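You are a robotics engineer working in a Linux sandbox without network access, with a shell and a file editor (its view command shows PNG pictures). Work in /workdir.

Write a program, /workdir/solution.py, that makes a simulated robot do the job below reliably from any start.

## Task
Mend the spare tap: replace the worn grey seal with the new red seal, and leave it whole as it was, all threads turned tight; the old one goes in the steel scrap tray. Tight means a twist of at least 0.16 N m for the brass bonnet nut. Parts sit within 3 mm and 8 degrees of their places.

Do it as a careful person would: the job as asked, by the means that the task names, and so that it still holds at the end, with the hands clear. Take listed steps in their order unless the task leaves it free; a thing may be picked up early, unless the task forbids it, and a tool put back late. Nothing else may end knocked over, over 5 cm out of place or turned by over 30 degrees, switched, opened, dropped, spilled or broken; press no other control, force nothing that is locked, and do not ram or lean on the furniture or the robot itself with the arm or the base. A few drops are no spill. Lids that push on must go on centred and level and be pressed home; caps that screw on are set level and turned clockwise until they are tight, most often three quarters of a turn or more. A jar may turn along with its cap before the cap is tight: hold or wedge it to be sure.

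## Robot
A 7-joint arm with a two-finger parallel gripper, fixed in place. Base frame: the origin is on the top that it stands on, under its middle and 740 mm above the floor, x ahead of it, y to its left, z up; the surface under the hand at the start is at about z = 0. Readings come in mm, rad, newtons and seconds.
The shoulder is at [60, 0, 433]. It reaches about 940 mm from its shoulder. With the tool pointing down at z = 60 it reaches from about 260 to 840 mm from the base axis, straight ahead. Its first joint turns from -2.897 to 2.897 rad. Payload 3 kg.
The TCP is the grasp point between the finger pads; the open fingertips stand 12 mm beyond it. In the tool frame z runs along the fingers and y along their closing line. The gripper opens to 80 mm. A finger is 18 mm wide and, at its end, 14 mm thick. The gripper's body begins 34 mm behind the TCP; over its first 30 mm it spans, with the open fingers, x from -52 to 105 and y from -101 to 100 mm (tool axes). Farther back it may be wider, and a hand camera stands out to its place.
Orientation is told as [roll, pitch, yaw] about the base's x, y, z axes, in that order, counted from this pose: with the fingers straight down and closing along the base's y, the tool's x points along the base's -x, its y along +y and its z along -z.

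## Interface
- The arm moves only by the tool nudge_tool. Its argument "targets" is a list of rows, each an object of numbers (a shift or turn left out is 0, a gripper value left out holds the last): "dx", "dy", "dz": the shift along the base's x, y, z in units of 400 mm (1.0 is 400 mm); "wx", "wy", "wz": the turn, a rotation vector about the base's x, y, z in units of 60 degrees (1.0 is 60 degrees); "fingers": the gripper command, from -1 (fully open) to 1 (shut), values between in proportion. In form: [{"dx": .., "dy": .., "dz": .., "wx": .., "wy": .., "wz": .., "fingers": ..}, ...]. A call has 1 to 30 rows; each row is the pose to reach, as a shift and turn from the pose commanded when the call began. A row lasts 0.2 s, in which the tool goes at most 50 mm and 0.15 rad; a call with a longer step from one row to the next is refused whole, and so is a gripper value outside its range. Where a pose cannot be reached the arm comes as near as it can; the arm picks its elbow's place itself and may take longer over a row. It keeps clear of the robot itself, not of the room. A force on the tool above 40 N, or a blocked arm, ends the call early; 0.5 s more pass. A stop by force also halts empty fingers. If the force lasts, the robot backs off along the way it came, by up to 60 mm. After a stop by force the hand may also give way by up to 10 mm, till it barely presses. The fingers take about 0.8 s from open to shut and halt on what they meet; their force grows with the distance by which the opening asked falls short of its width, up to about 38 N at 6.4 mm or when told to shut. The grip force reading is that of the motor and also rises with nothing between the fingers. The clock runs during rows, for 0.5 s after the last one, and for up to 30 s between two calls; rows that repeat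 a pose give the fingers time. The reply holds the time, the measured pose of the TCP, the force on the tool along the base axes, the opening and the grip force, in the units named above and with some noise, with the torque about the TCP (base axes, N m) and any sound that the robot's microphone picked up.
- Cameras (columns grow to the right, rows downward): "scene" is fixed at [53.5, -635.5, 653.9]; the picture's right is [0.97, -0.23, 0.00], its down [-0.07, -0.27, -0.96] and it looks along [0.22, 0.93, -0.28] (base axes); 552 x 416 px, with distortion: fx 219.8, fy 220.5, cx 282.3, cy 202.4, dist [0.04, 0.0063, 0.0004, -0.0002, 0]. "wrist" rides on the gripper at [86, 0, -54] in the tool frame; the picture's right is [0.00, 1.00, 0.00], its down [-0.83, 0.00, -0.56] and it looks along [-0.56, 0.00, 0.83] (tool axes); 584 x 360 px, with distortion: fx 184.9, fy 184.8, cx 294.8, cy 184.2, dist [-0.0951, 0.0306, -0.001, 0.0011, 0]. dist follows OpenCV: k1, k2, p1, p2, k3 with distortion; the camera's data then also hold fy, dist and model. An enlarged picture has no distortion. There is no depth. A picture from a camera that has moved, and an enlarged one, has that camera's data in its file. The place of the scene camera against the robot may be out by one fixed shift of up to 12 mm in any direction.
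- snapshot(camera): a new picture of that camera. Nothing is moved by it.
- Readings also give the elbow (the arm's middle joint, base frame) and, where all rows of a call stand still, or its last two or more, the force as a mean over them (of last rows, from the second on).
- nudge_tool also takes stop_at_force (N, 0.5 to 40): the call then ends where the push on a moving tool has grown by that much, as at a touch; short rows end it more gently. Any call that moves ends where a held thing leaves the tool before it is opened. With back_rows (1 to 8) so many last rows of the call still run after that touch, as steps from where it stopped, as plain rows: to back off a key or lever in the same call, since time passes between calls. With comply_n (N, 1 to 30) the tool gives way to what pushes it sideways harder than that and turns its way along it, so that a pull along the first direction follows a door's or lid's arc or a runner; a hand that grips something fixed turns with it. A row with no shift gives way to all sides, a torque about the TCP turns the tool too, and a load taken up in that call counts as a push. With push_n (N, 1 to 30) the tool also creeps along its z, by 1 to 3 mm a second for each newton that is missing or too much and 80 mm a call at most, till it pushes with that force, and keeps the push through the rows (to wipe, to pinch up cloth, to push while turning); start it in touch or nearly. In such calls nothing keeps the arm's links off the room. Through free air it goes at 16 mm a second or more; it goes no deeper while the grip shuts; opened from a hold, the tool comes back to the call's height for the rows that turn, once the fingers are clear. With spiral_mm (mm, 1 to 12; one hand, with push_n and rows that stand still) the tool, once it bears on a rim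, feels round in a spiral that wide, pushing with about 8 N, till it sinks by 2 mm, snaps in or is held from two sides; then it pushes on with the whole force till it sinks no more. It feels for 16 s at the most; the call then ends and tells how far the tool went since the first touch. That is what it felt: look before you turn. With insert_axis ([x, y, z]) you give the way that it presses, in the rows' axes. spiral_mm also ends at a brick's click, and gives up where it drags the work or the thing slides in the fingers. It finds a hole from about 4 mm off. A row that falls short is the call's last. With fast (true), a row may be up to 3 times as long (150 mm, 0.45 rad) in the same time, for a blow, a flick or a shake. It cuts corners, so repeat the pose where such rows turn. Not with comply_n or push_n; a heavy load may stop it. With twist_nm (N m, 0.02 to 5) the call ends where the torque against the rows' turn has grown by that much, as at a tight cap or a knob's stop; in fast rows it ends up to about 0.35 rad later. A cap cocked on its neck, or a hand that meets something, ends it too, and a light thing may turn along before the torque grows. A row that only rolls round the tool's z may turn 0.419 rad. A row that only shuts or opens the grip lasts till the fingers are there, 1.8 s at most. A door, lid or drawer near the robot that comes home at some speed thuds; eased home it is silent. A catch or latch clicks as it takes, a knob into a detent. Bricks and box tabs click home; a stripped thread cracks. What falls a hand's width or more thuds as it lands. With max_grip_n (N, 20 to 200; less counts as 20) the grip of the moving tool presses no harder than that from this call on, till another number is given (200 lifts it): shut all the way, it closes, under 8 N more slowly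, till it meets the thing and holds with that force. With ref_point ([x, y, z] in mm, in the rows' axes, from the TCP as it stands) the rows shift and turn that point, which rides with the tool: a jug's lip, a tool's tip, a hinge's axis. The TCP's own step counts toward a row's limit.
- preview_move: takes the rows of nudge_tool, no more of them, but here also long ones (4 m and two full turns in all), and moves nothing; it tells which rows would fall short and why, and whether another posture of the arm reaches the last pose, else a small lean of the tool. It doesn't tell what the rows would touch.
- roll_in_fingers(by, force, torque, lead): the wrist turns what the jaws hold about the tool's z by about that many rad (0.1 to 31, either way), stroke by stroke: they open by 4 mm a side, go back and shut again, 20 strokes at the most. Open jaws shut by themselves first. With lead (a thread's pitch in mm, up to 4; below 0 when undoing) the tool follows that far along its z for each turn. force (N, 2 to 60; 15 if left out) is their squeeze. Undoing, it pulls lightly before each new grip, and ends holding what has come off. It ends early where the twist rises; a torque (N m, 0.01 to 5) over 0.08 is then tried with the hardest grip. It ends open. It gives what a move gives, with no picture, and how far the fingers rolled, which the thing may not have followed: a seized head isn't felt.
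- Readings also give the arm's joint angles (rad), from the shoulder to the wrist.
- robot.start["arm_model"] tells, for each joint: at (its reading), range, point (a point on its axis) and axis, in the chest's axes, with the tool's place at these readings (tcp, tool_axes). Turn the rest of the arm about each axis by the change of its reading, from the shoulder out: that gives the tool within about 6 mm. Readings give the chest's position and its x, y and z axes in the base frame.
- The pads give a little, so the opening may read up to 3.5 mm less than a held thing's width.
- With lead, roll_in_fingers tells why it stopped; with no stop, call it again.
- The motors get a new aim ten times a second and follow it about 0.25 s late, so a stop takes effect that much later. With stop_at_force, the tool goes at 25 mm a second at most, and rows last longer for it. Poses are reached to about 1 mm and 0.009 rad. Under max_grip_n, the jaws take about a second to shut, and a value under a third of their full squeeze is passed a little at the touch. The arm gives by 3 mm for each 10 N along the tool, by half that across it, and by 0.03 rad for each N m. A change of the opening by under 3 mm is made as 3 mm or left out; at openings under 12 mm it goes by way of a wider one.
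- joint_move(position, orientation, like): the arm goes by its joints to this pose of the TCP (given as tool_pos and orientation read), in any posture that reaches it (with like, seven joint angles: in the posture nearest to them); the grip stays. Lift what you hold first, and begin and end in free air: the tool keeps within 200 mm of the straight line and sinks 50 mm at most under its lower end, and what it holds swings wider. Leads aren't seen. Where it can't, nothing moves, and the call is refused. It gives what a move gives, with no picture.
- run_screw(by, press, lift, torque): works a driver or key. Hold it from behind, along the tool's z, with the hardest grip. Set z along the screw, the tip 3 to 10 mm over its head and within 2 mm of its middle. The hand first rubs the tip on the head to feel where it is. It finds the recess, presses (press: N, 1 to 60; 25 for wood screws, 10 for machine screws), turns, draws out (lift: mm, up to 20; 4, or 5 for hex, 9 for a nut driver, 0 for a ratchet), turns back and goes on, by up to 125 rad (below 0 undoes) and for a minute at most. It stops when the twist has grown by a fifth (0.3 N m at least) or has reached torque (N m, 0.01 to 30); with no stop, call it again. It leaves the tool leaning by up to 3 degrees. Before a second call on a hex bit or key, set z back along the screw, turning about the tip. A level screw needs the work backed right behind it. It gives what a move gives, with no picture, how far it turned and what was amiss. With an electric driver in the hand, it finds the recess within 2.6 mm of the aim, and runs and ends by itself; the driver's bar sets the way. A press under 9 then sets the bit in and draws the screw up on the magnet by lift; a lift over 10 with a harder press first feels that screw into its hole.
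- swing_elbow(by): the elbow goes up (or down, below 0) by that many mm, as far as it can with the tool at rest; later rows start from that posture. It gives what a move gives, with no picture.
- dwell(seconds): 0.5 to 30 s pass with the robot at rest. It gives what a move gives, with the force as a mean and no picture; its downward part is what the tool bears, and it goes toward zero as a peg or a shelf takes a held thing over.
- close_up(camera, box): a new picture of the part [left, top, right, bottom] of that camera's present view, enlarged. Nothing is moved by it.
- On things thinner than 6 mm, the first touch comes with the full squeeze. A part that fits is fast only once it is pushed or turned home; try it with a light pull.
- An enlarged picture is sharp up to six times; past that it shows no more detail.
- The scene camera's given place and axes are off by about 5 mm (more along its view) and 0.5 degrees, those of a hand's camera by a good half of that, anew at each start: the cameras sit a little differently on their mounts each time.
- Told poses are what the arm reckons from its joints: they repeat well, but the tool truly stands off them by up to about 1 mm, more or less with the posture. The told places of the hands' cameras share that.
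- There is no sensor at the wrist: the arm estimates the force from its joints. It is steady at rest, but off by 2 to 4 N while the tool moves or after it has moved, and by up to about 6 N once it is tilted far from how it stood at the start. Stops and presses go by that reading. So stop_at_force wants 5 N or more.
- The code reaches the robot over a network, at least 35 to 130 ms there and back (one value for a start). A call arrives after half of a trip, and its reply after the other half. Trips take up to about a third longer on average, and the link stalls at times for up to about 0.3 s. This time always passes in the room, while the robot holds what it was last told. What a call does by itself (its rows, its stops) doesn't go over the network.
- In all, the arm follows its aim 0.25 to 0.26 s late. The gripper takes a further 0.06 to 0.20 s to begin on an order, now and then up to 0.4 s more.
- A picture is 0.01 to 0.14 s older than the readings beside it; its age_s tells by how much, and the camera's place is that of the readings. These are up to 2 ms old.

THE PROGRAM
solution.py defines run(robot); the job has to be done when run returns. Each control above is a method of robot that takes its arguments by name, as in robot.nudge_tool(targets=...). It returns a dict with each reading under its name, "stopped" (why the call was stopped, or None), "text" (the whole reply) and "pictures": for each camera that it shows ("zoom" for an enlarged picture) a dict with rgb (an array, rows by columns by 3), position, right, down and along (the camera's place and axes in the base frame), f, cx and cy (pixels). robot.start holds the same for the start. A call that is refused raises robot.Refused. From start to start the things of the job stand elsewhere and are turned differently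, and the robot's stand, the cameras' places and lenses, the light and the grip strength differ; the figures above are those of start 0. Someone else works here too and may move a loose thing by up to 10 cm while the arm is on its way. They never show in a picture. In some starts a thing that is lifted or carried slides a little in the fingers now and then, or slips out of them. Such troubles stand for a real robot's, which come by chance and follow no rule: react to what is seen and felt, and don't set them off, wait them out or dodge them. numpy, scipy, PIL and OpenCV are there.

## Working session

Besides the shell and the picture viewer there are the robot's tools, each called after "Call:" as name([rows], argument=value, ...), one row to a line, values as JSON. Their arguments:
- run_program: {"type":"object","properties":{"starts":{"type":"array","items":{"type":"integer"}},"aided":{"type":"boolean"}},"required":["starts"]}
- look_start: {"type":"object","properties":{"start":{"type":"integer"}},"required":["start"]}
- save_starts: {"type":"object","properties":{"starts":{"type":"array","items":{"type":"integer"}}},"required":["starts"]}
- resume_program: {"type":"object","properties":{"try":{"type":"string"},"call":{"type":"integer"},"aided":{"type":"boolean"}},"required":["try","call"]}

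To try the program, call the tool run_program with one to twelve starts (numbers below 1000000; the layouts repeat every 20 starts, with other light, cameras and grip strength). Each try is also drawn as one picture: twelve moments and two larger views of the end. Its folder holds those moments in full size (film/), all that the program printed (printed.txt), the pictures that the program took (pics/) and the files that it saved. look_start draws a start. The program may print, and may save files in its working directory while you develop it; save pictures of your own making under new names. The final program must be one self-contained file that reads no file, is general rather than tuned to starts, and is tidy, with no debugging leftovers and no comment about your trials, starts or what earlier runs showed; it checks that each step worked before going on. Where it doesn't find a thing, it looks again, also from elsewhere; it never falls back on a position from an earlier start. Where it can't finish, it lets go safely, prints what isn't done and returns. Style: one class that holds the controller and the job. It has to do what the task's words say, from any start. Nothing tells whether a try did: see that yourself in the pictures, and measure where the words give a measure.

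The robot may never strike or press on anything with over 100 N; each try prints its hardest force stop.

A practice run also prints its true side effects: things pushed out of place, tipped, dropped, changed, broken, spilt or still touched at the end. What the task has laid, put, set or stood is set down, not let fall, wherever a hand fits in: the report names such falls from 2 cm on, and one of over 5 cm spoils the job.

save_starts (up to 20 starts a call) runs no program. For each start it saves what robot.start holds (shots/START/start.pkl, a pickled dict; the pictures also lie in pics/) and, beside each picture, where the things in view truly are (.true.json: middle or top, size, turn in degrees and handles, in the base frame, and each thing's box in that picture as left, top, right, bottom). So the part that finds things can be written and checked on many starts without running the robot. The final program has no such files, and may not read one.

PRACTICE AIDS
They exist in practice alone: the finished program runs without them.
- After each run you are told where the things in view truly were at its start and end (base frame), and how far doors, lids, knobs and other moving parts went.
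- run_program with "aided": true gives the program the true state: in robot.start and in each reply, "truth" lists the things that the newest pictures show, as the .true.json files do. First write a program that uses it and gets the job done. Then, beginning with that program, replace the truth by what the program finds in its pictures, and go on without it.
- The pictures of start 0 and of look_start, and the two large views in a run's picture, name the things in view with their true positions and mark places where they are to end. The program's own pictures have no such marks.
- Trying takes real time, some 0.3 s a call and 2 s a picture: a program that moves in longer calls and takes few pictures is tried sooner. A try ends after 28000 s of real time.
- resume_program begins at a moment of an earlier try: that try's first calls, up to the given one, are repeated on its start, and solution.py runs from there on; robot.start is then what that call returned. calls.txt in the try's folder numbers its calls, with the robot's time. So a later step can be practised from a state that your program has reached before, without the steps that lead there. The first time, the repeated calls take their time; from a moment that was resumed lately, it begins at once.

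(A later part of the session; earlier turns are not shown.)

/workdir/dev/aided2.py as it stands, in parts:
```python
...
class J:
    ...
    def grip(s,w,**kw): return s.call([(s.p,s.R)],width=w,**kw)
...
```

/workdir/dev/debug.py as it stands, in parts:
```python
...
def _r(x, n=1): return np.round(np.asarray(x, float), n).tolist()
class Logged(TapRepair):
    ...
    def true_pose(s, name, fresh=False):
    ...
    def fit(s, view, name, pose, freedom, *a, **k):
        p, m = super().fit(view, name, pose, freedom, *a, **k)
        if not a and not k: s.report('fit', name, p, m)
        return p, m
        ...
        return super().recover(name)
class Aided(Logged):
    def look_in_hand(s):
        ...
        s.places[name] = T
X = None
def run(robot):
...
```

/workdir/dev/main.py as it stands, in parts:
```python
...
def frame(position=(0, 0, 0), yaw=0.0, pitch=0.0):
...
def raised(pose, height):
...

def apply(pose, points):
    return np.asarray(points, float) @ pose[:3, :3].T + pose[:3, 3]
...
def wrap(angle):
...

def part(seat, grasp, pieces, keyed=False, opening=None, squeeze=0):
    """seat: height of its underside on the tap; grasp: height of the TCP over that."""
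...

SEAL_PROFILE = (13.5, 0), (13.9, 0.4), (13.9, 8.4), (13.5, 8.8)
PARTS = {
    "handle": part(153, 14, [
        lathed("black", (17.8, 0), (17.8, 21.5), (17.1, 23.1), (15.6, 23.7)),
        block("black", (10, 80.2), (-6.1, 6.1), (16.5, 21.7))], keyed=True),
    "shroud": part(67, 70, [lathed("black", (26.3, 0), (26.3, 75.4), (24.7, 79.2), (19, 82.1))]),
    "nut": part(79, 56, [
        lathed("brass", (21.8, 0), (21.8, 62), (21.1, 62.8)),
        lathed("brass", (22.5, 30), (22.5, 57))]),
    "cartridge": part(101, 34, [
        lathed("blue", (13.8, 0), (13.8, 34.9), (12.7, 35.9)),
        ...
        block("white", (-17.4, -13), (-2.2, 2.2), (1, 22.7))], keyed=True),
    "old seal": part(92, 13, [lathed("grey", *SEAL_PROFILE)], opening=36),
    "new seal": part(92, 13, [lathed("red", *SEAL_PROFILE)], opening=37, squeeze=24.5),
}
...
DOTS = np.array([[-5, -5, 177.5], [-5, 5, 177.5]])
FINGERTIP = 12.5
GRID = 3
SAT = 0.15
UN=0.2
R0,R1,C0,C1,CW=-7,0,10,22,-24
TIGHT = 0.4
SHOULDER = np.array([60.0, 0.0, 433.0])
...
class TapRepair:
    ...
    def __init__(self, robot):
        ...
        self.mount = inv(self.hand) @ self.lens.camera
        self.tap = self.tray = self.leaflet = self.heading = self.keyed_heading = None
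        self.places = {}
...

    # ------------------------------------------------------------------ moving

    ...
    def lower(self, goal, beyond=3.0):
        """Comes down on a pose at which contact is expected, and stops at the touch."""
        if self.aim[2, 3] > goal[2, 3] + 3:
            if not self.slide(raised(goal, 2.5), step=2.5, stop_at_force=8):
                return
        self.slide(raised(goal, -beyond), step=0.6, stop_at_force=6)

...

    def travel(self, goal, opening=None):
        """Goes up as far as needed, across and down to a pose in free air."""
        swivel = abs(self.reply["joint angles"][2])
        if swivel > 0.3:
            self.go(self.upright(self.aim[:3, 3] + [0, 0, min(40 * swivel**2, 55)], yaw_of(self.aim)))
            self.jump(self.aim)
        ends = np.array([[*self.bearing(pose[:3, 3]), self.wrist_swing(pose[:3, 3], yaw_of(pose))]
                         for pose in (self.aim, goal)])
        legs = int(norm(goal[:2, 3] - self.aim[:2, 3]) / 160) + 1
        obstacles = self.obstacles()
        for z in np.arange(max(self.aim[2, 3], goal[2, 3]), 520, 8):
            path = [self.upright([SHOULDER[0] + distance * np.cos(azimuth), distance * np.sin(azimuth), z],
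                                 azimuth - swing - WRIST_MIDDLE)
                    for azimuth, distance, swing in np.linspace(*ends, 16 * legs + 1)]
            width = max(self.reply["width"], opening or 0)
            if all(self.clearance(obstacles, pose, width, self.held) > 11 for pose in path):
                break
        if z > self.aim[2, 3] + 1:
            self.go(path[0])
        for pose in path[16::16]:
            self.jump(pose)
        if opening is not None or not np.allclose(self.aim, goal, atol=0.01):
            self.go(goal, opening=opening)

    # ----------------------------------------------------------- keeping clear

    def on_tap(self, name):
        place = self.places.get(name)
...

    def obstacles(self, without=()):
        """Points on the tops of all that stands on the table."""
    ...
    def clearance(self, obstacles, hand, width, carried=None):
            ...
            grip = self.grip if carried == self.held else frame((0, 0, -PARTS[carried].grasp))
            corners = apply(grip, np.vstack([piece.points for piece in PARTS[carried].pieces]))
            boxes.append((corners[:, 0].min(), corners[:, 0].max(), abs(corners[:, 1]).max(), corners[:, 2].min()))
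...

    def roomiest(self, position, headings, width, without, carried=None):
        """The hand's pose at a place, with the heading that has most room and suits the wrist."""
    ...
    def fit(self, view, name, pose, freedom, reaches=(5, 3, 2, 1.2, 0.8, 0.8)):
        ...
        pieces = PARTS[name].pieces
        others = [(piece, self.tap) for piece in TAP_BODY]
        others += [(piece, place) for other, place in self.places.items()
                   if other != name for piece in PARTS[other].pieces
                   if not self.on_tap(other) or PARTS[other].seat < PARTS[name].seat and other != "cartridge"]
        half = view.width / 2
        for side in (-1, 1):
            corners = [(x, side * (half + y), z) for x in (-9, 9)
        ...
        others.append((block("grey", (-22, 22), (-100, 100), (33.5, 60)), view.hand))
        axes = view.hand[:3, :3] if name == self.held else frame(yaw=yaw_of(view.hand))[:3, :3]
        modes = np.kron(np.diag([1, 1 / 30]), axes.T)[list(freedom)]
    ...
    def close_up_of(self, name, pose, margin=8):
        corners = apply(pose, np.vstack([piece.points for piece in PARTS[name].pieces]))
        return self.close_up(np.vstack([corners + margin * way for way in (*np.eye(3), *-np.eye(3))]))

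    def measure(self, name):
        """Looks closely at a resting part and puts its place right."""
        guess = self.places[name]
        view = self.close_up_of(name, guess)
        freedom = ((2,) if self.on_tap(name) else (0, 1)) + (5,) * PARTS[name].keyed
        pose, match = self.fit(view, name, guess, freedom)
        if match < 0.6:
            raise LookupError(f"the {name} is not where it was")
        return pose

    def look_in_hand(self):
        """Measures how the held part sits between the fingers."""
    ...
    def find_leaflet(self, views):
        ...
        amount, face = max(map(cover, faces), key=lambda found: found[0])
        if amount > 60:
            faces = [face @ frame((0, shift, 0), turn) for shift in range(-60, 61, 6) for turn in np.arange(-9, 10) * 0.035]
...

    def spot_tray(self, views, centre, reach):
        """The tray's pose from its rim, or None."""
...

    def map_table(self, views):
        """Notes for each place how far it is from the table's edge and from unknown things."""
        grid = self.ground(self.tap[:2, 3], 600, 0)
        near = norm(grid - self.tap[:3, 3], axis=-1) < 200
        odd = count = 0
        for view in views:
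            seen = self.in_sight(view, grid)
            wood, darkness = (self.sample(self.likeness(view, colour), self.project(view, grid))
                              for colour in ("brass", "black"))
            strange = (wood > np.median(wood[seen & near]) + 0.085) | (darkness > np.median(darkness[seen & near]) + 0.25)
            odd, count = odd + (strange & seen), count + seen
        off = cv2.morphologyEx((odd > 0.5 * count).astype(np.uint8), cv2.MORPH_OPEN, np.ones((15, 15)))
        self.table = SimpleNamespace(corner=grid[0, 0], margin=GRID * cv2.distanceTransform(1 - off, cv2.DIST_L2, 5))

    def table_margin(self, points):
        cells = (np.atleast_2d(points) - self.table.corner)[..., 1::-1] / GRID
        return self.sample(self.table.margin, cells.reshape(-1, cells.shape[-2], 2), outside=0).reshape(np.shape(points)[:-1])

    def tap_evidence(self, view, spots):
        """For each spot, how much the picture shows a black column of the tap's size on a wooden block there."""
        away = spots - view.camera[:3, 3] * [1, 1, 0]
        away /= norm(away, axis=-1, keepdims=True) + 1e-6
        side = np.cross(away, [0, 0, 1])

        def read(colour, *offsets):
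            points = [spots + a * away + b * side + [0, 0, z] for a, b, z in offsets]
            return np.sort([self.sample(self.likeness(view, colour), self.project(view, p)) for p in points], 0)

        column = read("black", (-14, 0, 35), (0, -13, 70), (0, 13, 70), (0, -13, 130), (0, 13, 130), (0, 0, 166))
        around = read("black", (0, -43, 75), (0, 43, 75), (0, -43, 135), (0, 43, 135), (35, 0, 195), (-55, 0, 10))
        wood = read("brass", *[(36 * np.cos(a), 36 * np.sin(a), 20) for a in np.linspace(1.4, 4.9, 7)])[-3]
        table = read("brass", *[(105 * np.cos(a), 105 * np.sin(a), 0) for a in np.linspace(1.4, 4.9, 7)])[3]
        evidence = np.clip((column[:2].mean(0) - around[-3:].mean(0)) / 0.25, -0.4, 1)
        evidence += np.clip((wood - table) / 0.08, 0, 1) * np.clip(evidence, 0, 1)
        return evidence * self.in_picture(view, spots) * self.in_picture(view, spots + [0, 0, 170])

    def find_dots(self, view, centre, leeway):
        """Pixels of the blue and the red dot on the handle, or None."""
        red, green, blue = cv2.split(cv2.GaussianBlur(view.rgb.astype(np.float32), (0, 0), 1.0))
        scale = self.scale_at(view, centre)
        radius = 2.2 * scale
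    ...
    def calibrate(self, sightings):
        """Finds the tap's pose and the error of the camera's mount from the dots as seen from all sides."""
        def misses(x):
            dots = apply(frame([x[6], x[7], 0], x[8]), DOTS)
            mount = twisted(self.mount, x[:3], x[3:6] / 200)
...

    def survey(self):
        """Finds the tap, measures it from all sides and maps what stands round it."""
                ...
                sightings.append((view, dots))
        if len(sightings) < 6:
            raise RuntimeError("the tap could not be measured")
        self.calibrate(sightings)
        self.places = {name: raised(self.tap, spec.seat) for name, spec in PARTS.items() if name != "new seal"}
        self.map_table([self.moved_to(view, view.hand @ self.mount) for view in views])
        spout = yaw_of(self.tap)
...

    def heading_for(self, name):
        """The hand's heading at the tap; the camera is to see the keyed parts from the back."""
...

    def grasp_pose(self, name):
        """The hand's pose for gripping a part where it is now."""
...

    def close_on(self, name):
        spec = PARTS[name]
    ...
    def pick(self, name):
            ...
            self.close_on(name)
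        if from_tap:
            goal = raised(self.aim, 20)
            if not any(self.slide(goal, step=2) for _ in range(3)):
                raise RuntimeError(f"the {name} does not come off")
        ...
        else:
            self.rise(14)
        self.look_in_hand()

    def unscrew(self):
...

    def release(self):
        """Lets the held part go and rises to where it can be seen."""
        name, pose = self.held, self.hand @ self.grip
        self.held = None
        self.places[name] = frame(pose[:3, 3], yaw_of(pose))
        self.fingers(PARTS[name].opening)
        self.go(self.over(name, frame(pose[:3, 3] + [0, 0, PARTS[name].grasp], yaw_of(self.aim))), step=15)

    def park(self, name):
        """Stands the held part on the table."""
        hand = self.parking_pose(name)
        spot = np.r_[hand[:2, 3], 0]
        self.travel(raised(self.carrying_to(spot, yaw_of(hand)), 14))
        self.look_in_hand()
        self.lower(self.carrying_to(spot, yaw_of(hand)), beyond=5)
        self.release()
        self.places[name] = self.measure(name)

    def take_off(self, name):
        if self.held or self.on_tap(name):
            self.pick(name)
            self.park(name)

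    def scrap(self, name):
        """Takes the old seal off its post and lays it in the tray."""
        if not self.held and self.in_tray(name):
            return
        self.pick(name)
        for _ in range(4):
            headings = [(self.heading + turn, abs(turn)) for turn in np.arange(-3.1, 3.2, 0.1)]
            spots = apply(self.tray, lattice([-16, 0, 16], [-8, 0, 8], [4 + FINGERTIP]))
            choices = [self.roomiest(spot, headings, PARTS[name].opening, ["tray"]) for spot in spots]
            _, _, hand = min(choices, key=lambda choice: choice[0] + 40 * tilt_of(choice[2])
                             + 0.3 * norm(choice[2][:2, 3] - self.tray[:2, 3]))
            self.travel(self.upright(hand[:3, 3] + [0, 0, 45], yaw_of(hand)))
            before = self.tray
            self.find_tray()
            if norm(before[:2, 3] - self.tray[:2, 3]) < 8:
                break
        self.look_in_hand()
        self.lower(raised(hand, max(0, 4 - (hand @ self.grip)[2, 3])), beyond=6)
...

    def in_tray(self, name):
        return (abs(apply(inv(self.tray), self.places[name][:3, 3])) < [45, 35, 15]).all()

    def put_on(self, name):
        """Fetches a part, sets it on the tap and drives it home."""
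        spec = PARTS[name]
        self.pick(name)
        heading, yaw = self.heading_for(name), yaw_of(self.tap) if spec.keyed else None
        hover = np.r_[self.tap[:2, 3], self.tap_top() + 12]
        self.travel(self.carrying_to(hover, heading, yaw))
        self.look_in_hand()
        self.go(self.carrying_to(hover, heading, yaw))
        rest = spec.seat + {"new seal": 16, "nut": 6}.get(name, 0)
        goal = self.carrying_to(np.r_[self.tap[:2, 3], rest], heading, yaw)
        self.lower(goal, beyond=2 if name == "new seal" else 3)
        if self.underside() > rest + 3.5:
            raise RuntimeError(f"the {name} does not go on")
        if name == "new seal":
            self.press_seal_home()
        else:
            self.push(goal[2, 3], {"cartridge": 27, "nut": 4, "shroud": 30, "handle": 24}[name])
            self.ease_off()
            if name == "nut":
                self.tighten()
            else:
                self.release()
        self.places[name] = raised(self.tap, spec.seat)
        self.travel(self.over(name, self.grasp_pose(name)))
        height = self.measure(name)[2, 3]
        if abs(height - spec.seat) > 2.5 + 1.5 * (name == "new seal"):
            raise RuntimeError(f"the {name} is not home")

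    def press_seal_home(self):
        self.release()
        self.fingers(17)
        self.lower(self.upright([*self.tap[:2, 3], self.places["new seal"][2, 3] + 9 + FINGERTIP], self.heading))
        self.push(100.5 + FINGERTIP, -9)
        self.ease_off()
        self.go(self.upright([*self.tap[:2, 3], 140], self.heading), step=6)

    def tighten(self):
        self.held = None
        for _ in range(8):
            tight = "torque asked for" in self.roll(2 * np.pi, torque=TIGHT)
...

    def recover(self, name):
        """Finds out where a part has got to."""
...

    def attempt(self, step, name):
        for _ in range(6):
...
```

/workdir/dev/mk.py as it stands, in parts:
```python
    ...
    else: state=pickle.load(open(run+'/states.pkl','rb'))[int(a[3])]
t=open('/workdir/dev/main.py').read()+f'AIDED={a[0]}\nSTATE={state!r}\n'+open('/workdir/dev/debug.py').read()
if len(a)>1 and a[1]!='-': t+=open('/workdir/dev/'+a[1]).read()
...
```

```bash
cd /workdir && cp dev/main.py dev/main_v1.py && python3 - <<'E'
s=open('dev/main.py').read()
def cut(a,b,new):
    global s
    i=s.index(a); k=s.index(b,i); s=s[:i]+new+s[k:]
def rep(a,b):
    global s
    assert s.count(a)==1,(a,s.count(a)); s=s.replace(a,b)

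rep('''SAT = 0.15
UN=0.2
R0,R1,C0,C1,CW=-7,0,10,22,-24
''','')
rep('''def apply(pose, points):''','''def backed(hand, z):
    """The hand drawn back along its fingers to a height."""
    return hand @ frame((0, 0, (z - hand[2, 3]) / hand[2, 2]))


def apply(pose, points):''')
cut('def part(seat','SEAL_PROFILE','''def part(seat, rest, grasp, waist, press, pieces, keyed=False, opening=None, squeeze=0):
    """seat, rest: heights of its underside on the tap when home and when only set on.

    grasp, waist: where along its axis it is gripped when it stands and when it has toppled.
    press: the force that puts it home. squeeze: the opening asked for in the grip.
    """
    radius, corners = pieces[0].points[:, 0].max(), np.vstack([piece.points for piece in pieces])
    return SimpleNamespace(
        seat=seat, rest=rest, grasp=grasp, waist=waist, press=press, pieces=pieces, keyed=keyed, squeeze=squeeze,
        radius=radius, opening=opening or 2 * radius + 22, corners=corners, height=corners[:, 2].max())


''')
rep('part(153, 14, [','part(153, 153, 14, 3, 22, [')
rep('part(67, 70, [','part(67, 68, 70, 55, 30, [')
rep('part(79, 56, [','part(79, 85, 56, 44, 0, [')
rep('part(101, 34, [','part(101, 102, 34, 28, 27, [')
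rep('"old seal": part(92, 13, [','"old seal": part(92, 108, 13, 4, 0, [')
rep('"new seal": part(92, 13, [','"new seal": part(92, 108, 13, 4, 0, [')
rep('''        self.tap = self.tray = self.leaflet = self.heading = self.keyed_heading = None''','''        self.tap = self.tray = self.leaflet = self.table = self.heading = self.keyed_heading = None''')

cut('    def travel(self','    # ------------------------------','''    def travel(self, goal, opening=None):
        """Goes up as far as needed, across and down to a pose in free air."""
        swivel = abs(self.reply["joint angles"][2])
        if swivel > 0.3:
            self.go(backed(self.aim, self.aim[2, 3] + min(40 * swivel**2, 55)), step=15)
            self.jump(self.upright(self.aim[:3, 3], yaw_of(self.aim)))
        legs = int(norm(goal[:2, 3] - self.aim[:2, 3]) / 160) + 1
        obstacles, width = self.obstacles(), max(self.reply["width"], opening or 0)
        lowest = max(self.aim[2, 3], goal[2, 3])
        for z in np.arange(lowest, max(lowest + 1, 400), 8):
            start, end = backed(self.aim, z), backed(goal, z)
            ends = [[*self.bearing(pose[:3, 3]), self.wrist_swing(pose[:3, 3], yaw_of(pose))] for pose in (start, end)]
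            path = [self.upright([SHOULDER[0] + distance * np.cos(azimuth), distance * np.sin(azimuth), z],
                                 azimuth - swing - WRIST_MIDDLE)
                    for azimuth, distance, swing in np.linspace(*ends, 16 * legs + 1)]
            if all(self.clearance(obstacles, pose, width, self.held) > 11 for pose in path):
                break
        if z > self.aim[2, 3] + 1:
            self.go(start, step=12 if self.held else 30)
        for pose in path[16::16]:
            self.jump(pose)
        if not np.allclose(self.aim, end, atol=0.02):
            self.go(end)
        if opening is not None or z > goal[2, 3] + 0.1:
            self.go(goal, step=20, opening=opening)

''')
rep('''            corners = apply(grip, np.vstack([piece.points for piece in PARTS[carried].pieces]))''','''            corners = apply(grip, PARTS[carried].corners)''')
rep('''        corners = apply(pose, np.vstack([piece.points for piece in PARTS[name].pieces]))''','''        corners = apply(pose, PARTS[name].corners)''')
cut('    def roomiest(','    # ------------------------------','''    def hands(self, position, headings, pitches=((0, 0),)):
        """The poses that the wrist allows at a place, each with its cost; headings and pitches come with theirs."""
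        for heading, cost in headings:
            swing = abs(self.wrist_swing(position, heading))
            if swing < 2.72:
                hand = self.upright(position, heading)
                for pitch, extra in pitches:
                    yield cost + extra + 8 * max(0, swing - 1.8), hand @ frame(pitch=pitch)

    def roomiest(self, hands, width, without=(), carried=None):
        """Cost, clearance and pose of the best among poses of the hand."""
        obstacles, best = self.obstacles(without), (np.inf, -np.inf, None)
        for cost, hand in sorted(hands, key=lambda entry: entry[0]):
            if cost - 30 > best[0]:
                break
            room = self.clearance(obstacles, hand, width, carried)
            cost += 200 * (room < 3) - min(room, 30)
            if cost < best[0]:
                best = cost, room, hand
        return best

    def free_spots(self):
        """Places on the bare table near the tap and out of the way, each with its cost."""
        spots = apply(self.tap, np.vstack([circle(radius, 0, 36) for radius in range(115, 300, 25)]))
        for spot, margin in zip(spots, self.table_margin(spots)):
            distance = self.bearing(spot)[1]
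            if 330 < distance < 690 and margin > 70:
                cost = 0.3 * norm(spot - self.tap[:3, 3]) + 0.5 * max(0, 380 - distance) + max(0, 220 - margin)
                cost += max(0, 150 - norm(spot - self.tray[:3, 3]))
                cost += sum(max(0, (160 if other == "new seal" else 120) - norm(spot - place[:3, 3]))
                            for other, place in self.places.items() if not self.on_tap(other))
                yield cost / 6, spot

    def viewpoint(self, spot):
        """A low pose of the hand from which the camera sees a place on the table, with the tap behind it."""
        towards = np.arctan2(*(self.tap[:2, 3] - spot[:2])[::-1])
        azimuth, distance = self.bearing(spot)
        over = SHOULDER[:2] + np.clip(distance, 290, 740) * np.array([np.cos(azimuth), np.sin(azimuth)])
        headings = [(towards + turn, 5 * abs(turn)) for turn in np.arange(-3, 3.1, 0.5)]
        hands = [(cost + z / 3, hand) for z in (140, 190, 240, 300) for cost, hand in self.hands([*over, z], headings)]
        return self.roomiest(hands, 80, carried=self.held)[2]

''')

# ---- seeing
rep('''        others = [(piece, self.tap) for piece in TAP_BODY]
''','''        others = [(piece, self.tap) for piece in TAP_BODY] + self.gripper_solids(view)
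''')
cut('        half = view.width / 2\n','        axes = view.hand','')
cut('    def measure(self','    def look_in_hand','''    def measure(self, name):
        """Looks closely at a resting part and puts its place right."""
        guess = self.places[name]
        view = self.close_up_of(name, guess)
        freedom = ((2,) if self.on_tap(name) else (0, 1)) + (5,) * (PARTS[name].keyed or not self.stands(name))
        self.places[name], match = self.fit(view, name, guess, freedom)
        if match < 0.6:
            raise LookupError(f"the {name} is not where it was")

''')
cut('    def spot_tray(','    def tap_evidence','''    def map_table(self, views):
        """Notes how far each place is from the table's edge and from the leaflet."""
        grid = self.ground(self.tap[:2, 3], 600, 0)
        near = norm(grid - self.tap[:3, 3], axis=-1) < 200
        strange = count = 0
        for view in views:
            seen, pixels = self.in_sight(view, grid), self.project(view, grid)
            wood, dark = (self.sample(self.likeness(view, colour), pixels) for colour in ("brass", "black"))
            strange += seen & ((wood > np.median(wood[seen & near]) + 0.085) | (dark > np.median(dark[seen & near]) + 0.3))
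            count += seen
        off = cv2.morphologyEx((strange > 0.5 * count).astype(np.uint8), cv2.MORPH_OPEN, np.ones((15, 15)))
        if self.leaflet is not None:
            x, y, _ = np.moveaxis(apply(inv(self.leaflet), grid), -1, 0)
            off[(y > 150) | (y > 0) & (abs(x) < 215)] = 1
        self.table = SimpleNamespace(corner=grid[0, 0], margin=GRID * cv2.distanceTransform(1 - off, cv2.DIST_L2, 5))

    def table_margin(self, points):
        cells = (points - self.table.corner)[..., 1::-1] / GRID
        return self.sample(self.table.margin, np.atleast_3d(cells.T).T, outside=0).reshape(points.shape[:-1])

    def from_above(self, views, grid, colour, operation, size, without):
        """A filtered likeness on a level grid, as a mean over the pictures that show each point; NaN where none does."""
        total = count = 0
        for view in views:
            seen = self.in_sight(view, grid, without)
            likeness = self.sample(self.likeness(view, colour), self.project(view, grid))
            total += seen * cv2.morphologyEx(likeness, operation, np.ones((size, size)))
            count += seen
        return np.where(count > 0, total / np.maximum(count, 1), np.nan).astype(np.float32)

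    def spot_tray(self, views, centre, reach):
        """The tray's pose from its rim, or None."""
        grid, patch = self.ground(centre, reach, 20), self.ground((0, 0), 90, 0)
        edges = self.from_above(views, grid, "black", cv2.MORPH_GRADIENT, 3, ["tray"])
        edges = np.nan_to_num(np.minimum(edges / 0.15, 1), nan=0.2)
        on_table = self.table_margin(grid) > 40
        best = 0.25, None
        for yaw in np.arange(0, np.pi, 0.1):
            outside = (abs(apply(frame(yaw=-yaw), patch))[..., :2] - [55, 45]).max(-1)
            rim, clear = (outside > -7) & (outside < 0), (outside > 10) & (outside < 22) | (outside < -24)
            match = on_table * cv2.filter2D(edges, -1, rim / rim.sum() - clear / clear.sum())
            if match.max() > best[0]:
                best = match.max(), frame([*grid.reshape(-1, 3)[match.argmax(), :2], 0], yaw)
        self.amount = best[0]
        return best[1]

    def spot_colour(self, name, views, centre, reach):
        """Up to three places where the pictures show an unexplained patch of a part's colour, the clearest first."""
        spec = PARTS[name]
        grid = self.ground(centre, reach, min(spec.height / 2, 15))
        patches = self.from_above(views, grid, spec.pieces[0].colour, cv2.MORPH_TOPHAT, int(spec.radius + 5), [name, "tray"])
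        patches = cv2.GaussianBlur(np.nan_to_num(patches), (0, 0), 0.5 * spec.radius / GRID) * (self.table_margin(grid) > 5)
        spots = []
        while len(spots) < 3 and patches.max() > 0.04:
            spots.append(grid.reshape(-1, 3)[patches.argmax()]); self.amounts = getattr(self, 'amounts', []) + [patches.max()]
            patches[norm(grid - spots[-1], axis=-1) < 50] = 0
        return spots

    def floor_at(self, spot):
        for piece, pose, z in ((TRAY, self.tray, 4), (WOODEN_BLOCK, self.tap, 22)):
            if (piece.planes @ [*apply(inv(pose), [*spot[:2], 10]), 1] < 0).all():
                return z
        return 0

    @staticmethod
    def ways_to_lie(name):
        """The poses in which a part can come to rest on a level top at z = 0."""
        spec = PARTS[name]
        rolls = [0, np.pi / 2] + [np.pi] * (name not in ("cartridge", "old seal", "new seal")) + [-np.pi / 2] * (name == "handle")
        for roll in rolls:
            pose = twisted(frame(), turn=(roll, 0, 0))
            lying = abs(roll) == np.pi / 2
            if name == "handle" and lying:
                pose = frame(pitch=0.15) @ pose
            pose = raised(pose, -apply(pose, spec.pieces[0].points)[:, 2].min())
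            for yaw in np.linspace(0, 2 * np.pi, 16 if lying or spec.keyed else 1, endpoint=False):
                yield frame(yaw=yaw) @ pose

    def recognise(self, name, spot):
        """Looks closely at a place and gives the pose in which the part lies there, or None."""
        spec = PARTS[name]
        colour, reach = spec.pieces[0].colour, 25 + np.ptp(spec.corners, axis=0).max()
        self.travel(self.viewpoint(spot))
        view = self.close_up(np.vstack([spot + circle(0.8 * reach, z) for z in (0, spec.height / 2)]))
        grid = self.ground(spot, reach, spot[2])
        patch = np.nan_to_num(self.from_above([view], grid, colour, cv2.MORPH_TOPHAT, int(spec.radius + 12), [name, "tray"]))
        patch = cv2.GaussianBlur(patch, (0, 0), 1)
        peak = (patch - 0.002 * norm(grid - spot, axis=-1)).argmax()
        labels = cv2.connectedComponents((patch > 0.55 * patch.flat[peak]).astype(np.uint8))[1]
        eye = view.camera[:3, 3]
        ray = grid[labels == labels.flat[peak]].mean(0) - eye
        best = 0, None
        for pose in self.ways_to_lie(name):
            middle = apply(pose, spec.pieces[0].points.mean(0) + [10 * (name == "handle"), 0, 0])
            floor = self.floor_at(spot)
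            pose = twisted(pose, eye + ray * (middle[2] + floor - eye[2]) / ray[2] - middle)
            pose, match = self.fit(view, name, pose, (0, 1, 5), reaches=(10, 7, 5, 3, 2, 1.2, 0.8))
            if match > best[0]:
                best = match, pose
        if 0.35 < best[0] < 0.85:
            best = self.fit(view, name, best[1], range(6))[::-1]
        self.amount = best[0]
        return best[1] if best[0] > 0.65 else None

''')
rep('''        if amount > 60:''','''        if amount > 80:''')

cut('    def survey(self','    def heading_for','''    def look_round(self, centre, count):
        """Pictures from high over a place, towards several sides."""
        azimuth, distance = self.bearing(centre)
        centre = SHOULDER[:2] + np.clip(distance, 330, 680) * np.array([np.cos(azimuth), np.sin(azimuth)])
        first = np.copysign(np.pi - np.pi / count, self.wrist_swing(self.aim[:3, 3], yaw_of(self.aim)))
        for swing in np.linspace(first, -first, count):
            self.travel(self.upright([*centre, LOOKOUT], azimuth - swing - WRIST_MIDDLE))
            yield self.snapshot()

    def find_tap(self):
        """Goes over the likeliest place of the tap till the dots of its handle show; gives its centre."""
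        grid = self.ground(SHOULDER, 750, 0)
        reach = norm(grid[..., :2] - SHOULDER[:2], axis=-1)
        views = [self.view(self.robot.start["pictures"]["scene"], on_wrist=False), self.lens]
        evidence = -9.0 * ((reach < 250) | (reach > 750))
        for attempt in range(10):
            evidence += sum(self.tap_evidence(view, grid) for view in views)
            spot = grid.reshape(-1, 3)[cv2.GaussianBlur(evidence, (0, 0), 2).argmax()]
            if evidence.max() < 0.8:
                views = list(self.look_round(apply(frame(SHOULDER, 1.1 * (attempt % 3 - 1)), [450, 0, 0]), 3))
            elif attempt == 0 or norm(spot[:2] - self.hand[:2, 3]) > 40:
                views = [next(self.look_round(spot, 4))]
            else:
                top = spot + [0, 0, DOTS[0, 2]]
                view = self.close_up(top + circle(45, 0))
                dots = self.find_dots(view, top, 40)
                if dots is not None:
                    ray = view.camera[:3, :3] @ [*(dots.mean(0) - view.middle) / view.focal, 1]
                    return (view.camera[:3, 3] + ray * (top[2] - view.camera[2, 3]) / ray[2])[:2]
                evidence[norm(grid - spot, axis=-1) < 30] -= 3
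                views = list(self.look_round(spot, 3))
        raise RuntimeError("the tap was not found")

    def survey(self):
        """Finds the tap, measures it from all sides and maps what stands round it."""
        self.fingers(80)
        centre = self.find_tap()
        top = np.r_[centre, DOTS[0, 2]]
        views, sightings = [], []

        def sight_dots():
            view = self.close_up(top + circle(25, 0))
            dots = self.find_dots(view, top, 18)
            if dots is not None:
                sightings.append((view, dots))

        for view in self.look_round(centre, 4):
            views.append(view)
            sight_dots()
        self.tap = frame([*centre, 0])
        self.find_leaflet(views)
        for z, view in zip((255, 205, 255, 205), views[::-1]):
            self.jump(self.upright([*centre, z], yaw_of(view.hand)))
            sight_dots()
        self.calibrate(sightings)
        spout = yaw_of(self.tap)
        self.heading = min(spout, spout + np.pi, key=lambda heading: abs(self.wrist_swing(centre, heading)))
        self.keyed_heading = min(spout + np.linspace(-0.5, 0.5, 11), key=lambda heading: abs(heading - spout) + 3 * max(
            0, abs(self.wrist_swing(centre, heading)) - 2.4))
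        self.places = {name: raised(self.tap, spec.seat) for name, spec in PARTS.items() if name != "new seal"}
        views = [self.moved_to(view, view.hand @ self.mount) for view in views]
        self.map_table(views)
        self.tray = self.spot_tray(views, centre, 420)
        if self.tray is None:
            self.find_tray(self.tap[:3, 3])
        spots = self.spot_colour("new seal", views, centre, 420)
        if spots:
            self.places["new seal"] = frame([*spots[0][:2], 0])
        else:
            self.find_part("new seal", self.tap)

    def search_grounds(self, spot):
        """Where to look for a thing that was last known at a spot: pictures, their centre and their reach."""
        yield list(self.look_round(spot, 2)), spot, 210
        yield list(self.look_round(self.tap[:3, 3], 4)), self.tap[:3, 3], 480
        for side in apply(self.tap, circle(220, 0, 4)):
            if self.table_margin(side[None])[0] > 60:
                yield list(self.look_round(side, 3)), side, 330

    def find_tray(self, spot):
        for views, centre, reach in self.search_grounds(spot):
            self.tray = self.spot_tray(views, centre, reach)
            if self.tray is not None:
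                return
        raise RuntimeError("the tray was not found")

    def find_part(self, name, last):
        """Looks for a part on the tap, round its last known pose and all over the table."""
        spec = PARTS[name]
        self.places.pop(name, None)
        if norm(last[:2, 3] - self.tap[:2, 3]) < 50:
            self.travel(self.upright([*self.tap[:2, 3], spec.rest + spec.height + 62], self.heading_for(name)), 80)
            view = self.close_up_of(name, raised(self.tap, spec.rest), margin=22)
            fits = [self.fit(view, name, raised(self.tap, z), (2,) + (5,) * spec.keyed)
                    for z in np.arange(spec.seat, spec.rest + 16, 7)]
            pose, match = max(fits, key=lambda found: found[1])
            if match > 0.6:
                self.places[name] = pose
                return
        for views, centre, reach in self.search_grounds(last[:3, 3]):
            for spot in self.spot_colour(name, views, centre, reach):
                pose = self.recognise(name, spot)
                if pose is not None:
                    self.places[name] = pose
                    return
        raise RuntimeError(f"the {name} was not found")

''')
rep('GRID = 3\n','GRID = 3\nLOOKOUT = 350\n')
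rep('''        def misses(x):
            dots =''','''        if len(sightings) < 6:
            raise RuntimeError("the tap could not be measured")

        def misses(x):
            dots =''')
rep('''    def obstacles(self''','''    def stands(self, name):
        return tilt_of(self.places[name]) < 0.25

    def obstacles(self''')

cut('    def grasp_pose(','    def close_on','''    def suits_tap(self, name, turn):
        """Whether a part that is gripped with the hand turned by this much against it can be set on the tap."""
        return not PARTS[name].keyed or (abs(wrap(turn)) < 0.6 and abs(
            self.wrist_swing(self.tap[:3, 3], yaw_of(self.tap) + turn)) < 2.72)

    def grasp_pose(self, name):
        """The hand's pose for gripping a part where it is now, and the room that it has there."""
        spec, place = PARTS[name], self.places[name]
        if self.on_tap(name):
            return self.upright([*self.tap[:2, 3], place[2, 3] + spec.grasp], self.heading_for(name)), np.inf
        pitches = [(0, 0), (-0.2, 50), (0.2, 50), (-0.35, 55), (0.35, 55)]
        position, any_way = apply(place, [0, 0, spec.grasp]), np.arange(-3.1, 3.2, 0.15)
        if not self.stands(name):
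            pitches = [(-0.35, 0), (0, 40), (0.35, 45)]
            position = apply(place, [0, 0, spec.waist if place[2, 2] > -0.7 else spec.waist * (name != "handle") / 3])
            position[2] = max(position[2], self.floor_at(position) + 16.5)
            back = -place[:2, 2] if place[2, 2] > -0.7 else place[:2, 1]
            back = np.arctan2(back[1], back[0])
            headings = [(back, 0), (back + np.pi, 40 * (place[2, 2] > -0.7))]
        elif spec.keyed:
            usual = wrap(self.keyed_heading - yaw_of(self.tap))
            headings = [(yaw_of(place) + turn, 10 * abs(turn - usual) + 50 * (not self.suits_tap(name, turn)))
                        for turn in np.r_[np.linspace(-0.5, 0.5, 11), np.pi + np.linspace(-0.5, 0.5, 5)]]
        else:
            headings = [(self.heading + turn, 2 * abs(turn)) for turn in any_way]
        _, room, hand = self.roomiest(self.hands(position, headings, pitches), spec.opening, [name])
        return hand, room

    def over(self, name, hand):
        """The pose from which the hand sees a part that it would grip at this pose."""
        top = apply(self.places[name], PARTS[name].corners)[:, 2].max()
        return backed(hand, top + 36 + 26 * (name in ("nut", "shroud") and self.on_tap(name)))

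    def make_room(self, name):
        """Moves taller parts away as long as they leave the hand no room at this one."""
        def top(other):
            return apply(self.places[other], PARTS[other].corners)[:, 2].max()

        for _ in range(3):
            if self.grasp_pose(name)[1] > 0:
                return
            gaps = {other: norm(place[:2, 3] - self.places[name][:2, 3]) for other, place in self.places.items()
                    if not self.on_tap(other) and top(other) > top(name)}
            if min(gaps.values(), default=np.inf) > 150:
                break
            self.attempt(self.move_aside, min(gaps, key=gaps.get))
        raise RuntimeError(f"there is no room for the hand at the {name}")

    def reach_for(self, name):
        """Looks at a part and brings the open fingers round it."""
        spec = PARTS[name]
        for _ in range(3):
            self.make_room(name)
            hand = self.grasp_pose(name)[0]
            self.travel(self.over(name, hand), spec.opening)
            if not (name == "handle" and self.on_tap(name)):
                self.measure(name)
            seen_from, hand = hand, self.grasp_pose(name)[0]
            if norm(seen_from[:3, 3] - hand[:3, 3]) < 5 and norm(turn_between(seen_from, hand)) < 0.35:
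                break
        self.go(self.over(name, hand))
        if name.endswith("seal") and self.stands(name):
            self.lower(hand, beyond=4)
            blocked = self.hand[2, 3] > hand[2, 3] + 4
            self.slide(raised(hand, self.hand[2, 3] + 1.3 - hand[2, 3]))
        else:
            self.slide(hand, step=5, stop_at_force=10)
            blocked = self.hand[2, 3] > hand[2, 3] + 3
        if blocked:
            raise LookupError(f"the fingers met something over the {name}")

''')
rep('''        else:
            self.rise(14)
        self.look_in_hand()''','''        else:
            self.go(backed(self.aim, self.aim[2, 3] + 14), step=12)
        self.look_in_hand()

    def fetch(self, name):
        """Picks a part up; a toppled or awkwardly gripped one is set down better and taken anew."""
        for _ in range(6):
            self.pick(name)
            if tilt_of(self.grip) < 0.12 and self.suits_tap(name, -yaw_of(self.grip)):
                return
            self.set_down(name)
        raise RuntimeError(f"the {name} could not be stood up")''')
cut('    def release(self','    def in_tray','''    def release(self):
        """Lets the held part go and draws back to where it can be seen."""
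        name, pose = self.held, self.hand @ self.grip
        self.held, self.places[name] = None, frame(pose[:3, 3], yaw_of(pose)) if tilt_of(pose) < 0.2 else pose
        before = np.array(self.reply["wrist_force"])
        for _ in range(4):
            self.fingers(PARTS[name].opening)
            if not self.on_tap(name) or abs((self.reply["wrist_force"] - before) @ self.hand[:3, 1]) < 7:
                break
            self.twist_free(name)
        if self.hand[2, 2] > 0.85:
            self.go(self.over(name, self.aim), step=15)

    def twist_free(self, name):
        """Peels a finger off a part on the tap that clings to it."""
        hand = self.upright([*self.tap[:2, 3], self.aim[2, 3]], yaw_of(self.aim))
        way = np.copysign(0.6, self.wrist_swing(hand[:3, 3], yaw_of(hand)))
        self.fingers(2 * PARTS[name].radius + 9)
        self.slide(twisted(hand, turn=(0, 0, way)))
        self.slide(hand)

    def park(self, name):
        """Stands the held part on the table, so that it can be gripped from there for the tap."""
        spec, turn = PARTS[name], yaw_of(self.grip)
        headings = [(self.heading_for(name) + swing, abs(swing)) for swing in np.arange(-3, 3.1, 0.3)]
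        hands = [(cost + extra + 20 * spec.keyed * (abs(self.wrist_swing(spot, yaw_of(hand) + turn)) > 2.2), hand)
                 for cost, spot in self.free_spots() for extra, hand in self.hands(spot + [0, 0, spec.grasp], headings)]
        _, room, hand = self.roomiest(hands, spec.opening, carried=name if tilt_of(self.grip) < 0.12 else None)
        if room < 3:
            raise RuntimeError(f"there is no room to put the {name} down")
        spot = np.r_[hand[:2, 3], 0]
        self.travel(raised(self.carrying_to(spot, yaw_of(hand)), 14))
        self.look_in_hand()
        self.lower(self.carrying_to(spot, yaw_of(hand)), beyond=5)
        self.release()
        self.places[name][2, 3] = 0
        self.measure(name)

    def tumble(self, name):
        """Puts a toppled part down with the hand leaning so far that it stands again, or at least comes to lie better."""
        spec, held = PARTS[name], apply(self.grip, PARTS[name].corners)
        slant = np.arctan2(self.grip[0, 2], self.grip[2, 2])
        tipping = np.arctan2(2 * spec.radius, spec.height)
        choices = []
        for pitch in np.arange(-0.35, 1.25, 0.05):
            part_depth, hand_depth = (-apply(frame(pitch=pitch), points)[:, 2].min() for points in (held, HAND_CORNERS))
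            drop, tilt = max(0, hand_depth + 3 - part_depth), abs(wrap(slant + pitch))
            cost = min(15 * (tilt / tipping) ** 2, 18 + 30 * (tilt - np.pi / 2) ** 2)
            choices.append((cost + drop, pitch, part_depth + drop))
        _, pitch, z = min(choices)
        turn = np.pi * (0.8 < wrap(slant + pitch) < 2.4)
        hands = [(cost, frame(spot + [0, 0, z], self.bearing(spot)[0] + turn, pitch)) for cost, spot in self.free_spots()]
        _, room, hand = self.roomiest([entry for entry in hands if self.posture(entry[1])], 80, carried=name)
        if room < 3:
            raise RuntimeError(f"there is no room to stand the {name} up")
        above = self.upright([*hand[:2, 3], 120], yaw_of(hand))
        self.travel(above)
        self.go(raised(hand, 120 - z))
        self.go(raised(hand, 12), step=12)
        self.lower(hand, beyond=1)
        self.release()
        self.go(self.aim @ frame((0, 0, 70)), step=12)
        self.rise(110)
        self.go(self.upright(self.aim[:3, 3], yaw_of(above)))
        last = self.places.pop(name)
        self.places[name] = self.recognise(name, np.r_[last[:2, 3], 12])
        if self.places[name] is None:
            self.find_part(name, last)

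    def set_down(self, name):
        (self.park if tilt_of(self.grip) < 0.45 else self.tumble)(name)

    def move_aside(self, name):
        self.pick(name)
        self.set_down(name)

    def take_off(self, name):
        if self.held or self.on_tap(name):
            self.move_aside(name)

    def scrap(self, name):
        """Takes the old seal off its post and lays it in the tray."""
        if not self.held and self.in_tray(name):
            return
        self.fetch(name)
        for _ in range(4):
            self.travel(self.viewpoint(self.tray[:3, 3]))
            before, self.tray = self.tray, self.spot_tray([self.snapshot()], self.tray[:2, 3], 210)
            if self.tray is None:
                self.find_tray(before[:3, 3])
            elif norm(before[:2, 3] - self.tray[:2, 3]) < 25:
                break
        headings = [(self.heading + turn, abs(turn)) for turn in np.arange(-3.1, 3.2, 0.15)]
        hands = [(cost + 40 * tilt_of(hand) + norm(spot[:2] - self.tray[:2, 3]), hand)
                 for spot in apply(self.tray, lattice([-10, 0, 10], [-5, 0, 5], [4 + FINGERTIP]))
                 for cost, hand in self.hands(spot, headings, [(0, 0), (-0.25, 20), (0.25, 20)])]
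        _, room, hand = self.roomiest(hands, PARTS[name].opening, ["tray"])
        if room < 0:
            raise RuntimeError("there is no room for the hand at the tray")
        self.travel(backed(hand, 55))
        self.look_in_hand()
        self.lower(raised(hand, max(0, 4 - (hand @ self.grip)[2, 3])), beyond=6)
        self.rise(1.5)
        self.release()
        self.places[name] = frame([*self.places[name][:2, 3], 4])
        self.measure(name)
        if not self.in_tray(name):
            raise LookupError("the old seal is not in the tray")

''')
cut('    def put_on(self','    def tighten','''    def put_on(self, name):
        """Fetches a part, sets it on the tap and drives it home."""
        spec = PARTS[name]
        self.fetch(name)
        heading, yaw = self.heading_for(name), yaw_of(self.tap) if spec.keyed else None
        hover = np.r_[self.tap[:2, 3], self.tap_top() + 12]
        self.travel(self.carrying_to(hover, heading, yaw))
        self.look_in_hand()
        self.go(self.carrying_to(hover, heading, yaw))
        goal = self.carrying_to(np.r_[self.tap[:2, 3], spec.rest], heading, yaw)
        self.lower(goal, beyond=2 if name == "new seal" else 3)
        if self.underside() > spec.rest + 3.5:
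            self.nudge([self.aim] * 3, push_n=7, spiral_mm=3)
        if self.underside() > spec.rest + 3.5 or spec.press and not self.push(goal[2, 3], spec.press):
            self.ease_off()
            self.lift_off(name)
            self.park(name)
            raise LookupError(f"the {name} did not go on")
        self.ease_off()
        if name == "nut":
            self.tighten()
        else:
            self.release()
        if name == "new seal":
            self.press_seal_home()
        self.places[name] = raised(self.tap, spec.seat)
        self.travel(self.over(name, self.grasp_pose(name)[0]))
        self.measure(name)
        if abs(self.places[name][2, 3] - spec.seat) > 2.5 + 1.5 * (name == "new seal"):
            raise LookupError(f"the {name} is not home")
        self.places[name] = raised(self.tap, spec.seat)

    def press_seal_home(self):
        """Pushes the seal down its post with the fingertips; the cartridge gives it the last bit."""
        home = PARTS["new seal"].seat + PARTS["new seal"].height + FINGERTIP - 0.3
        self.fingers(17)
        self.lower(self.upright([*self.tap[:2, 3], home + 16], self.heading))
        done = self.push(home, -np.inf)
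        self.ease_off()
        self.go(self.upright([*self.tap[:2, 3], 140], self.heading), step=6)
        if not done:
            raise LookupError("the new seal jammed on its post")

''')
cut('''        if from_tap:
            goal = raised(self.aim, 20)''','''        else:
            self.go(backed(self.aim, self.aim[2, 3] + 14)''','''        if from_tap:
            self.lift_off(name)
''')
rep('''    def fetch(self, name):''','''    def lift_off(self, name):
        goal = raised(self.aim, 20)
        if not any(self.slide(goal, step=2) for _ in range(3)):
            raise RuntimeError(f"the {name} does not come off")
        self.go(raised(self.aim, max(0, self.tap_top() + 12 - self.underside())), step=12)

    def fetch(self, name):''')
cut('    def recover(self','    def attempt','''    def in_hand(self, name, shift):
        """Whether a picture shows a part as it was gripped, but for a shift along the closing line."""
        pose = self.hand @ frame((0, shift, 0)) @ self.grip
        found, match = self.fit(self.close_up_of(name, pose), name, pose, (0, 1, 2, 4, 5))
        return match > 0.7 and norm(found[:3, 3] - pose[:3, 3]) < 12

    def recover(self, name):
        """Finds out where a part has got to."""
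        spec = PARTS[name]
        if self.held:
            if self.reply["width"] > 2 * spec.radius - 9 and self.in_hand(name, 0):
                return
            self.places[name], self.held = self.hand @ self.grip, None
        last = self.places[name]
        self.fingers(spec.opening)
        self.go(backed(self.aim, self.aim[2, 3] + 40), step=15)
        slack = spec.opening / 2 - spec.radius
        if name in ("shroud", "nut") and self.grip is not None and any(self.in_hand(name, side * slack) for side in (-1, 1)):
            self.places[name] = self.hand @ self.grip
            self.close_on(name)
            self.attempt(self.put_on, name)
        else:
            self.find_part(name, last)

''')
rep('''FINGERTIP = 12.5
''','''FINGERTIP = 12.5
HAND_CORNERS = np.array([[-10, 0, -FINGERTIP], [10, 0, -FINGERTIP], [-107, 0, 34], [54, 0, 34]])
''')
rep('''        if self.aim[2, 3] > goal[2, 3] + 3:
            if not self.slide(raised(goal, 2.5), step=2.5, stop_at_force=8):
                return
''','''        if self.aim[2, 3] > goal[2, 3] + 3 and not self.slide(raised(goal, 2.5), step=2.5, stop_at_force=8):
            return
''')
open('dev/main.py','w').write(s)

d=open('dev/debug.py').read()
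a=d.index('class Aided(Logged):'); b=d.index('X = None')
d=d[:a]+'''    def survey(s):
        super().survey(); T = s.truth; o = ''
        if 'scrap' in T and 'new red seal' in T: o = f"tray err {_r(s.tray[:2, 3] - T['scrap']['top'][:2], 0)} seal err {_r(s.places['new seal'][:2, 3] - T['new red seal']['centre'][:2], 0)}"
        print('   survey tray', _r(s.tray[:2, 3], 0), 'seal', _r(s.places['new seal'][:2, 3], 0), 'leaflet', None if s.leaflet is None else _r(s.leaflet[:2, 3], 0), _r(s.amounts, 2), o)
    def recognise(s, name, spot):
        p = super().recognise(name, spot); T, t = s.true_pose(name, True)
        s.log[-1]['spot'] = spot; s.log[-1]['name'] = name
        print('EVENT recognise', name, _r(spot, 0), round(s.amount, 2), None if p is None else (_r(apply(p, [0, 0, PARTS[name].height / 2]), 0), 'yaw', round(np.degrees(yaw_of(p))) - 90, 'tilt', round(np.degrees(tilt_of(p)))), t and (t['centre'], t['yaw'], t['tilt']))
        return p
Aided = Logged
'''+d[b:]
d=d.replace("if not a and not k: s.report","if not a and not k and len(freedom) < 6: s.report")
open('dev/debug.py','w').write(d)
E
python3 dev/mk.py 1; cat > dev/t3.py <<'E'
from surv import *
import time
for st,j,V,T in surveys():
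    t0=time.time(); j.find_leaflet(V); j.map_table(V); j.tray=j.spot_tray(V,j.tap[:2,3],420); t=T['scrap']; a=j.amount
    S=j.spot_colour('new seal',V,j.tap[:2,3],420)
    print(st,f"tray {a:.2f} err {r(j.tray[:2,3]-t['top'][:2],0)} seal",r(S[0][:2]-T['new red seal']['centre'][:2]),r(j.amounts,2),len(list(j.free_spots())),round(time.time()-t0,1))
E
./p dev/t3.py
```

```text
built
101 tray 0.43 err [0.0, 1.0] seal [0.2, 1.3] [0.28] 167 1.4
102 tray 0.46 err [-1.0, -0.0] seal [0.1, -0.2] [0.2] 134 1.3
103 tray 0.55 err [8.0, -1.0] seal [-0.5, 0.6] [0.23] 163 1.4
104 tray 0.50 err [11.0, -5.0] seal [1.2, -0.5] [0.21] 172 1.3
105 tray 0.64 err [1.0, -0.0] seal [-1.4, 1.7] [0.22] 163 1.3
106 tray 0.37 err [-1.0, -0.0] seal [0.6, 1.8] [0.25] 149 1.4
107 tray 0.59 err [10.0, 1.0] seal [2.3, 0.4] [0.22] 177 1.3
108 tray 0.52 err [1.0, -0.0] seal [-0.2, 0.6] [0.2] 111 1.3
109 tray 0.34 err [-3.0, -1.0] seal [-1.5, -0.7] [0.22] 131 1.3
110 tray 0.56 err [-1.0, -1.0] seal [2.0, -1.4] [0.2] 172 1.3
111 tray 0.49 err [1.0, 0.0] seal [1.5, 0.5] [0.25] 161 1.3
112 tray 0.46 err [-2.0, 0.0] seal [-1.4, 0.0] [0.26] 168 1.3
```

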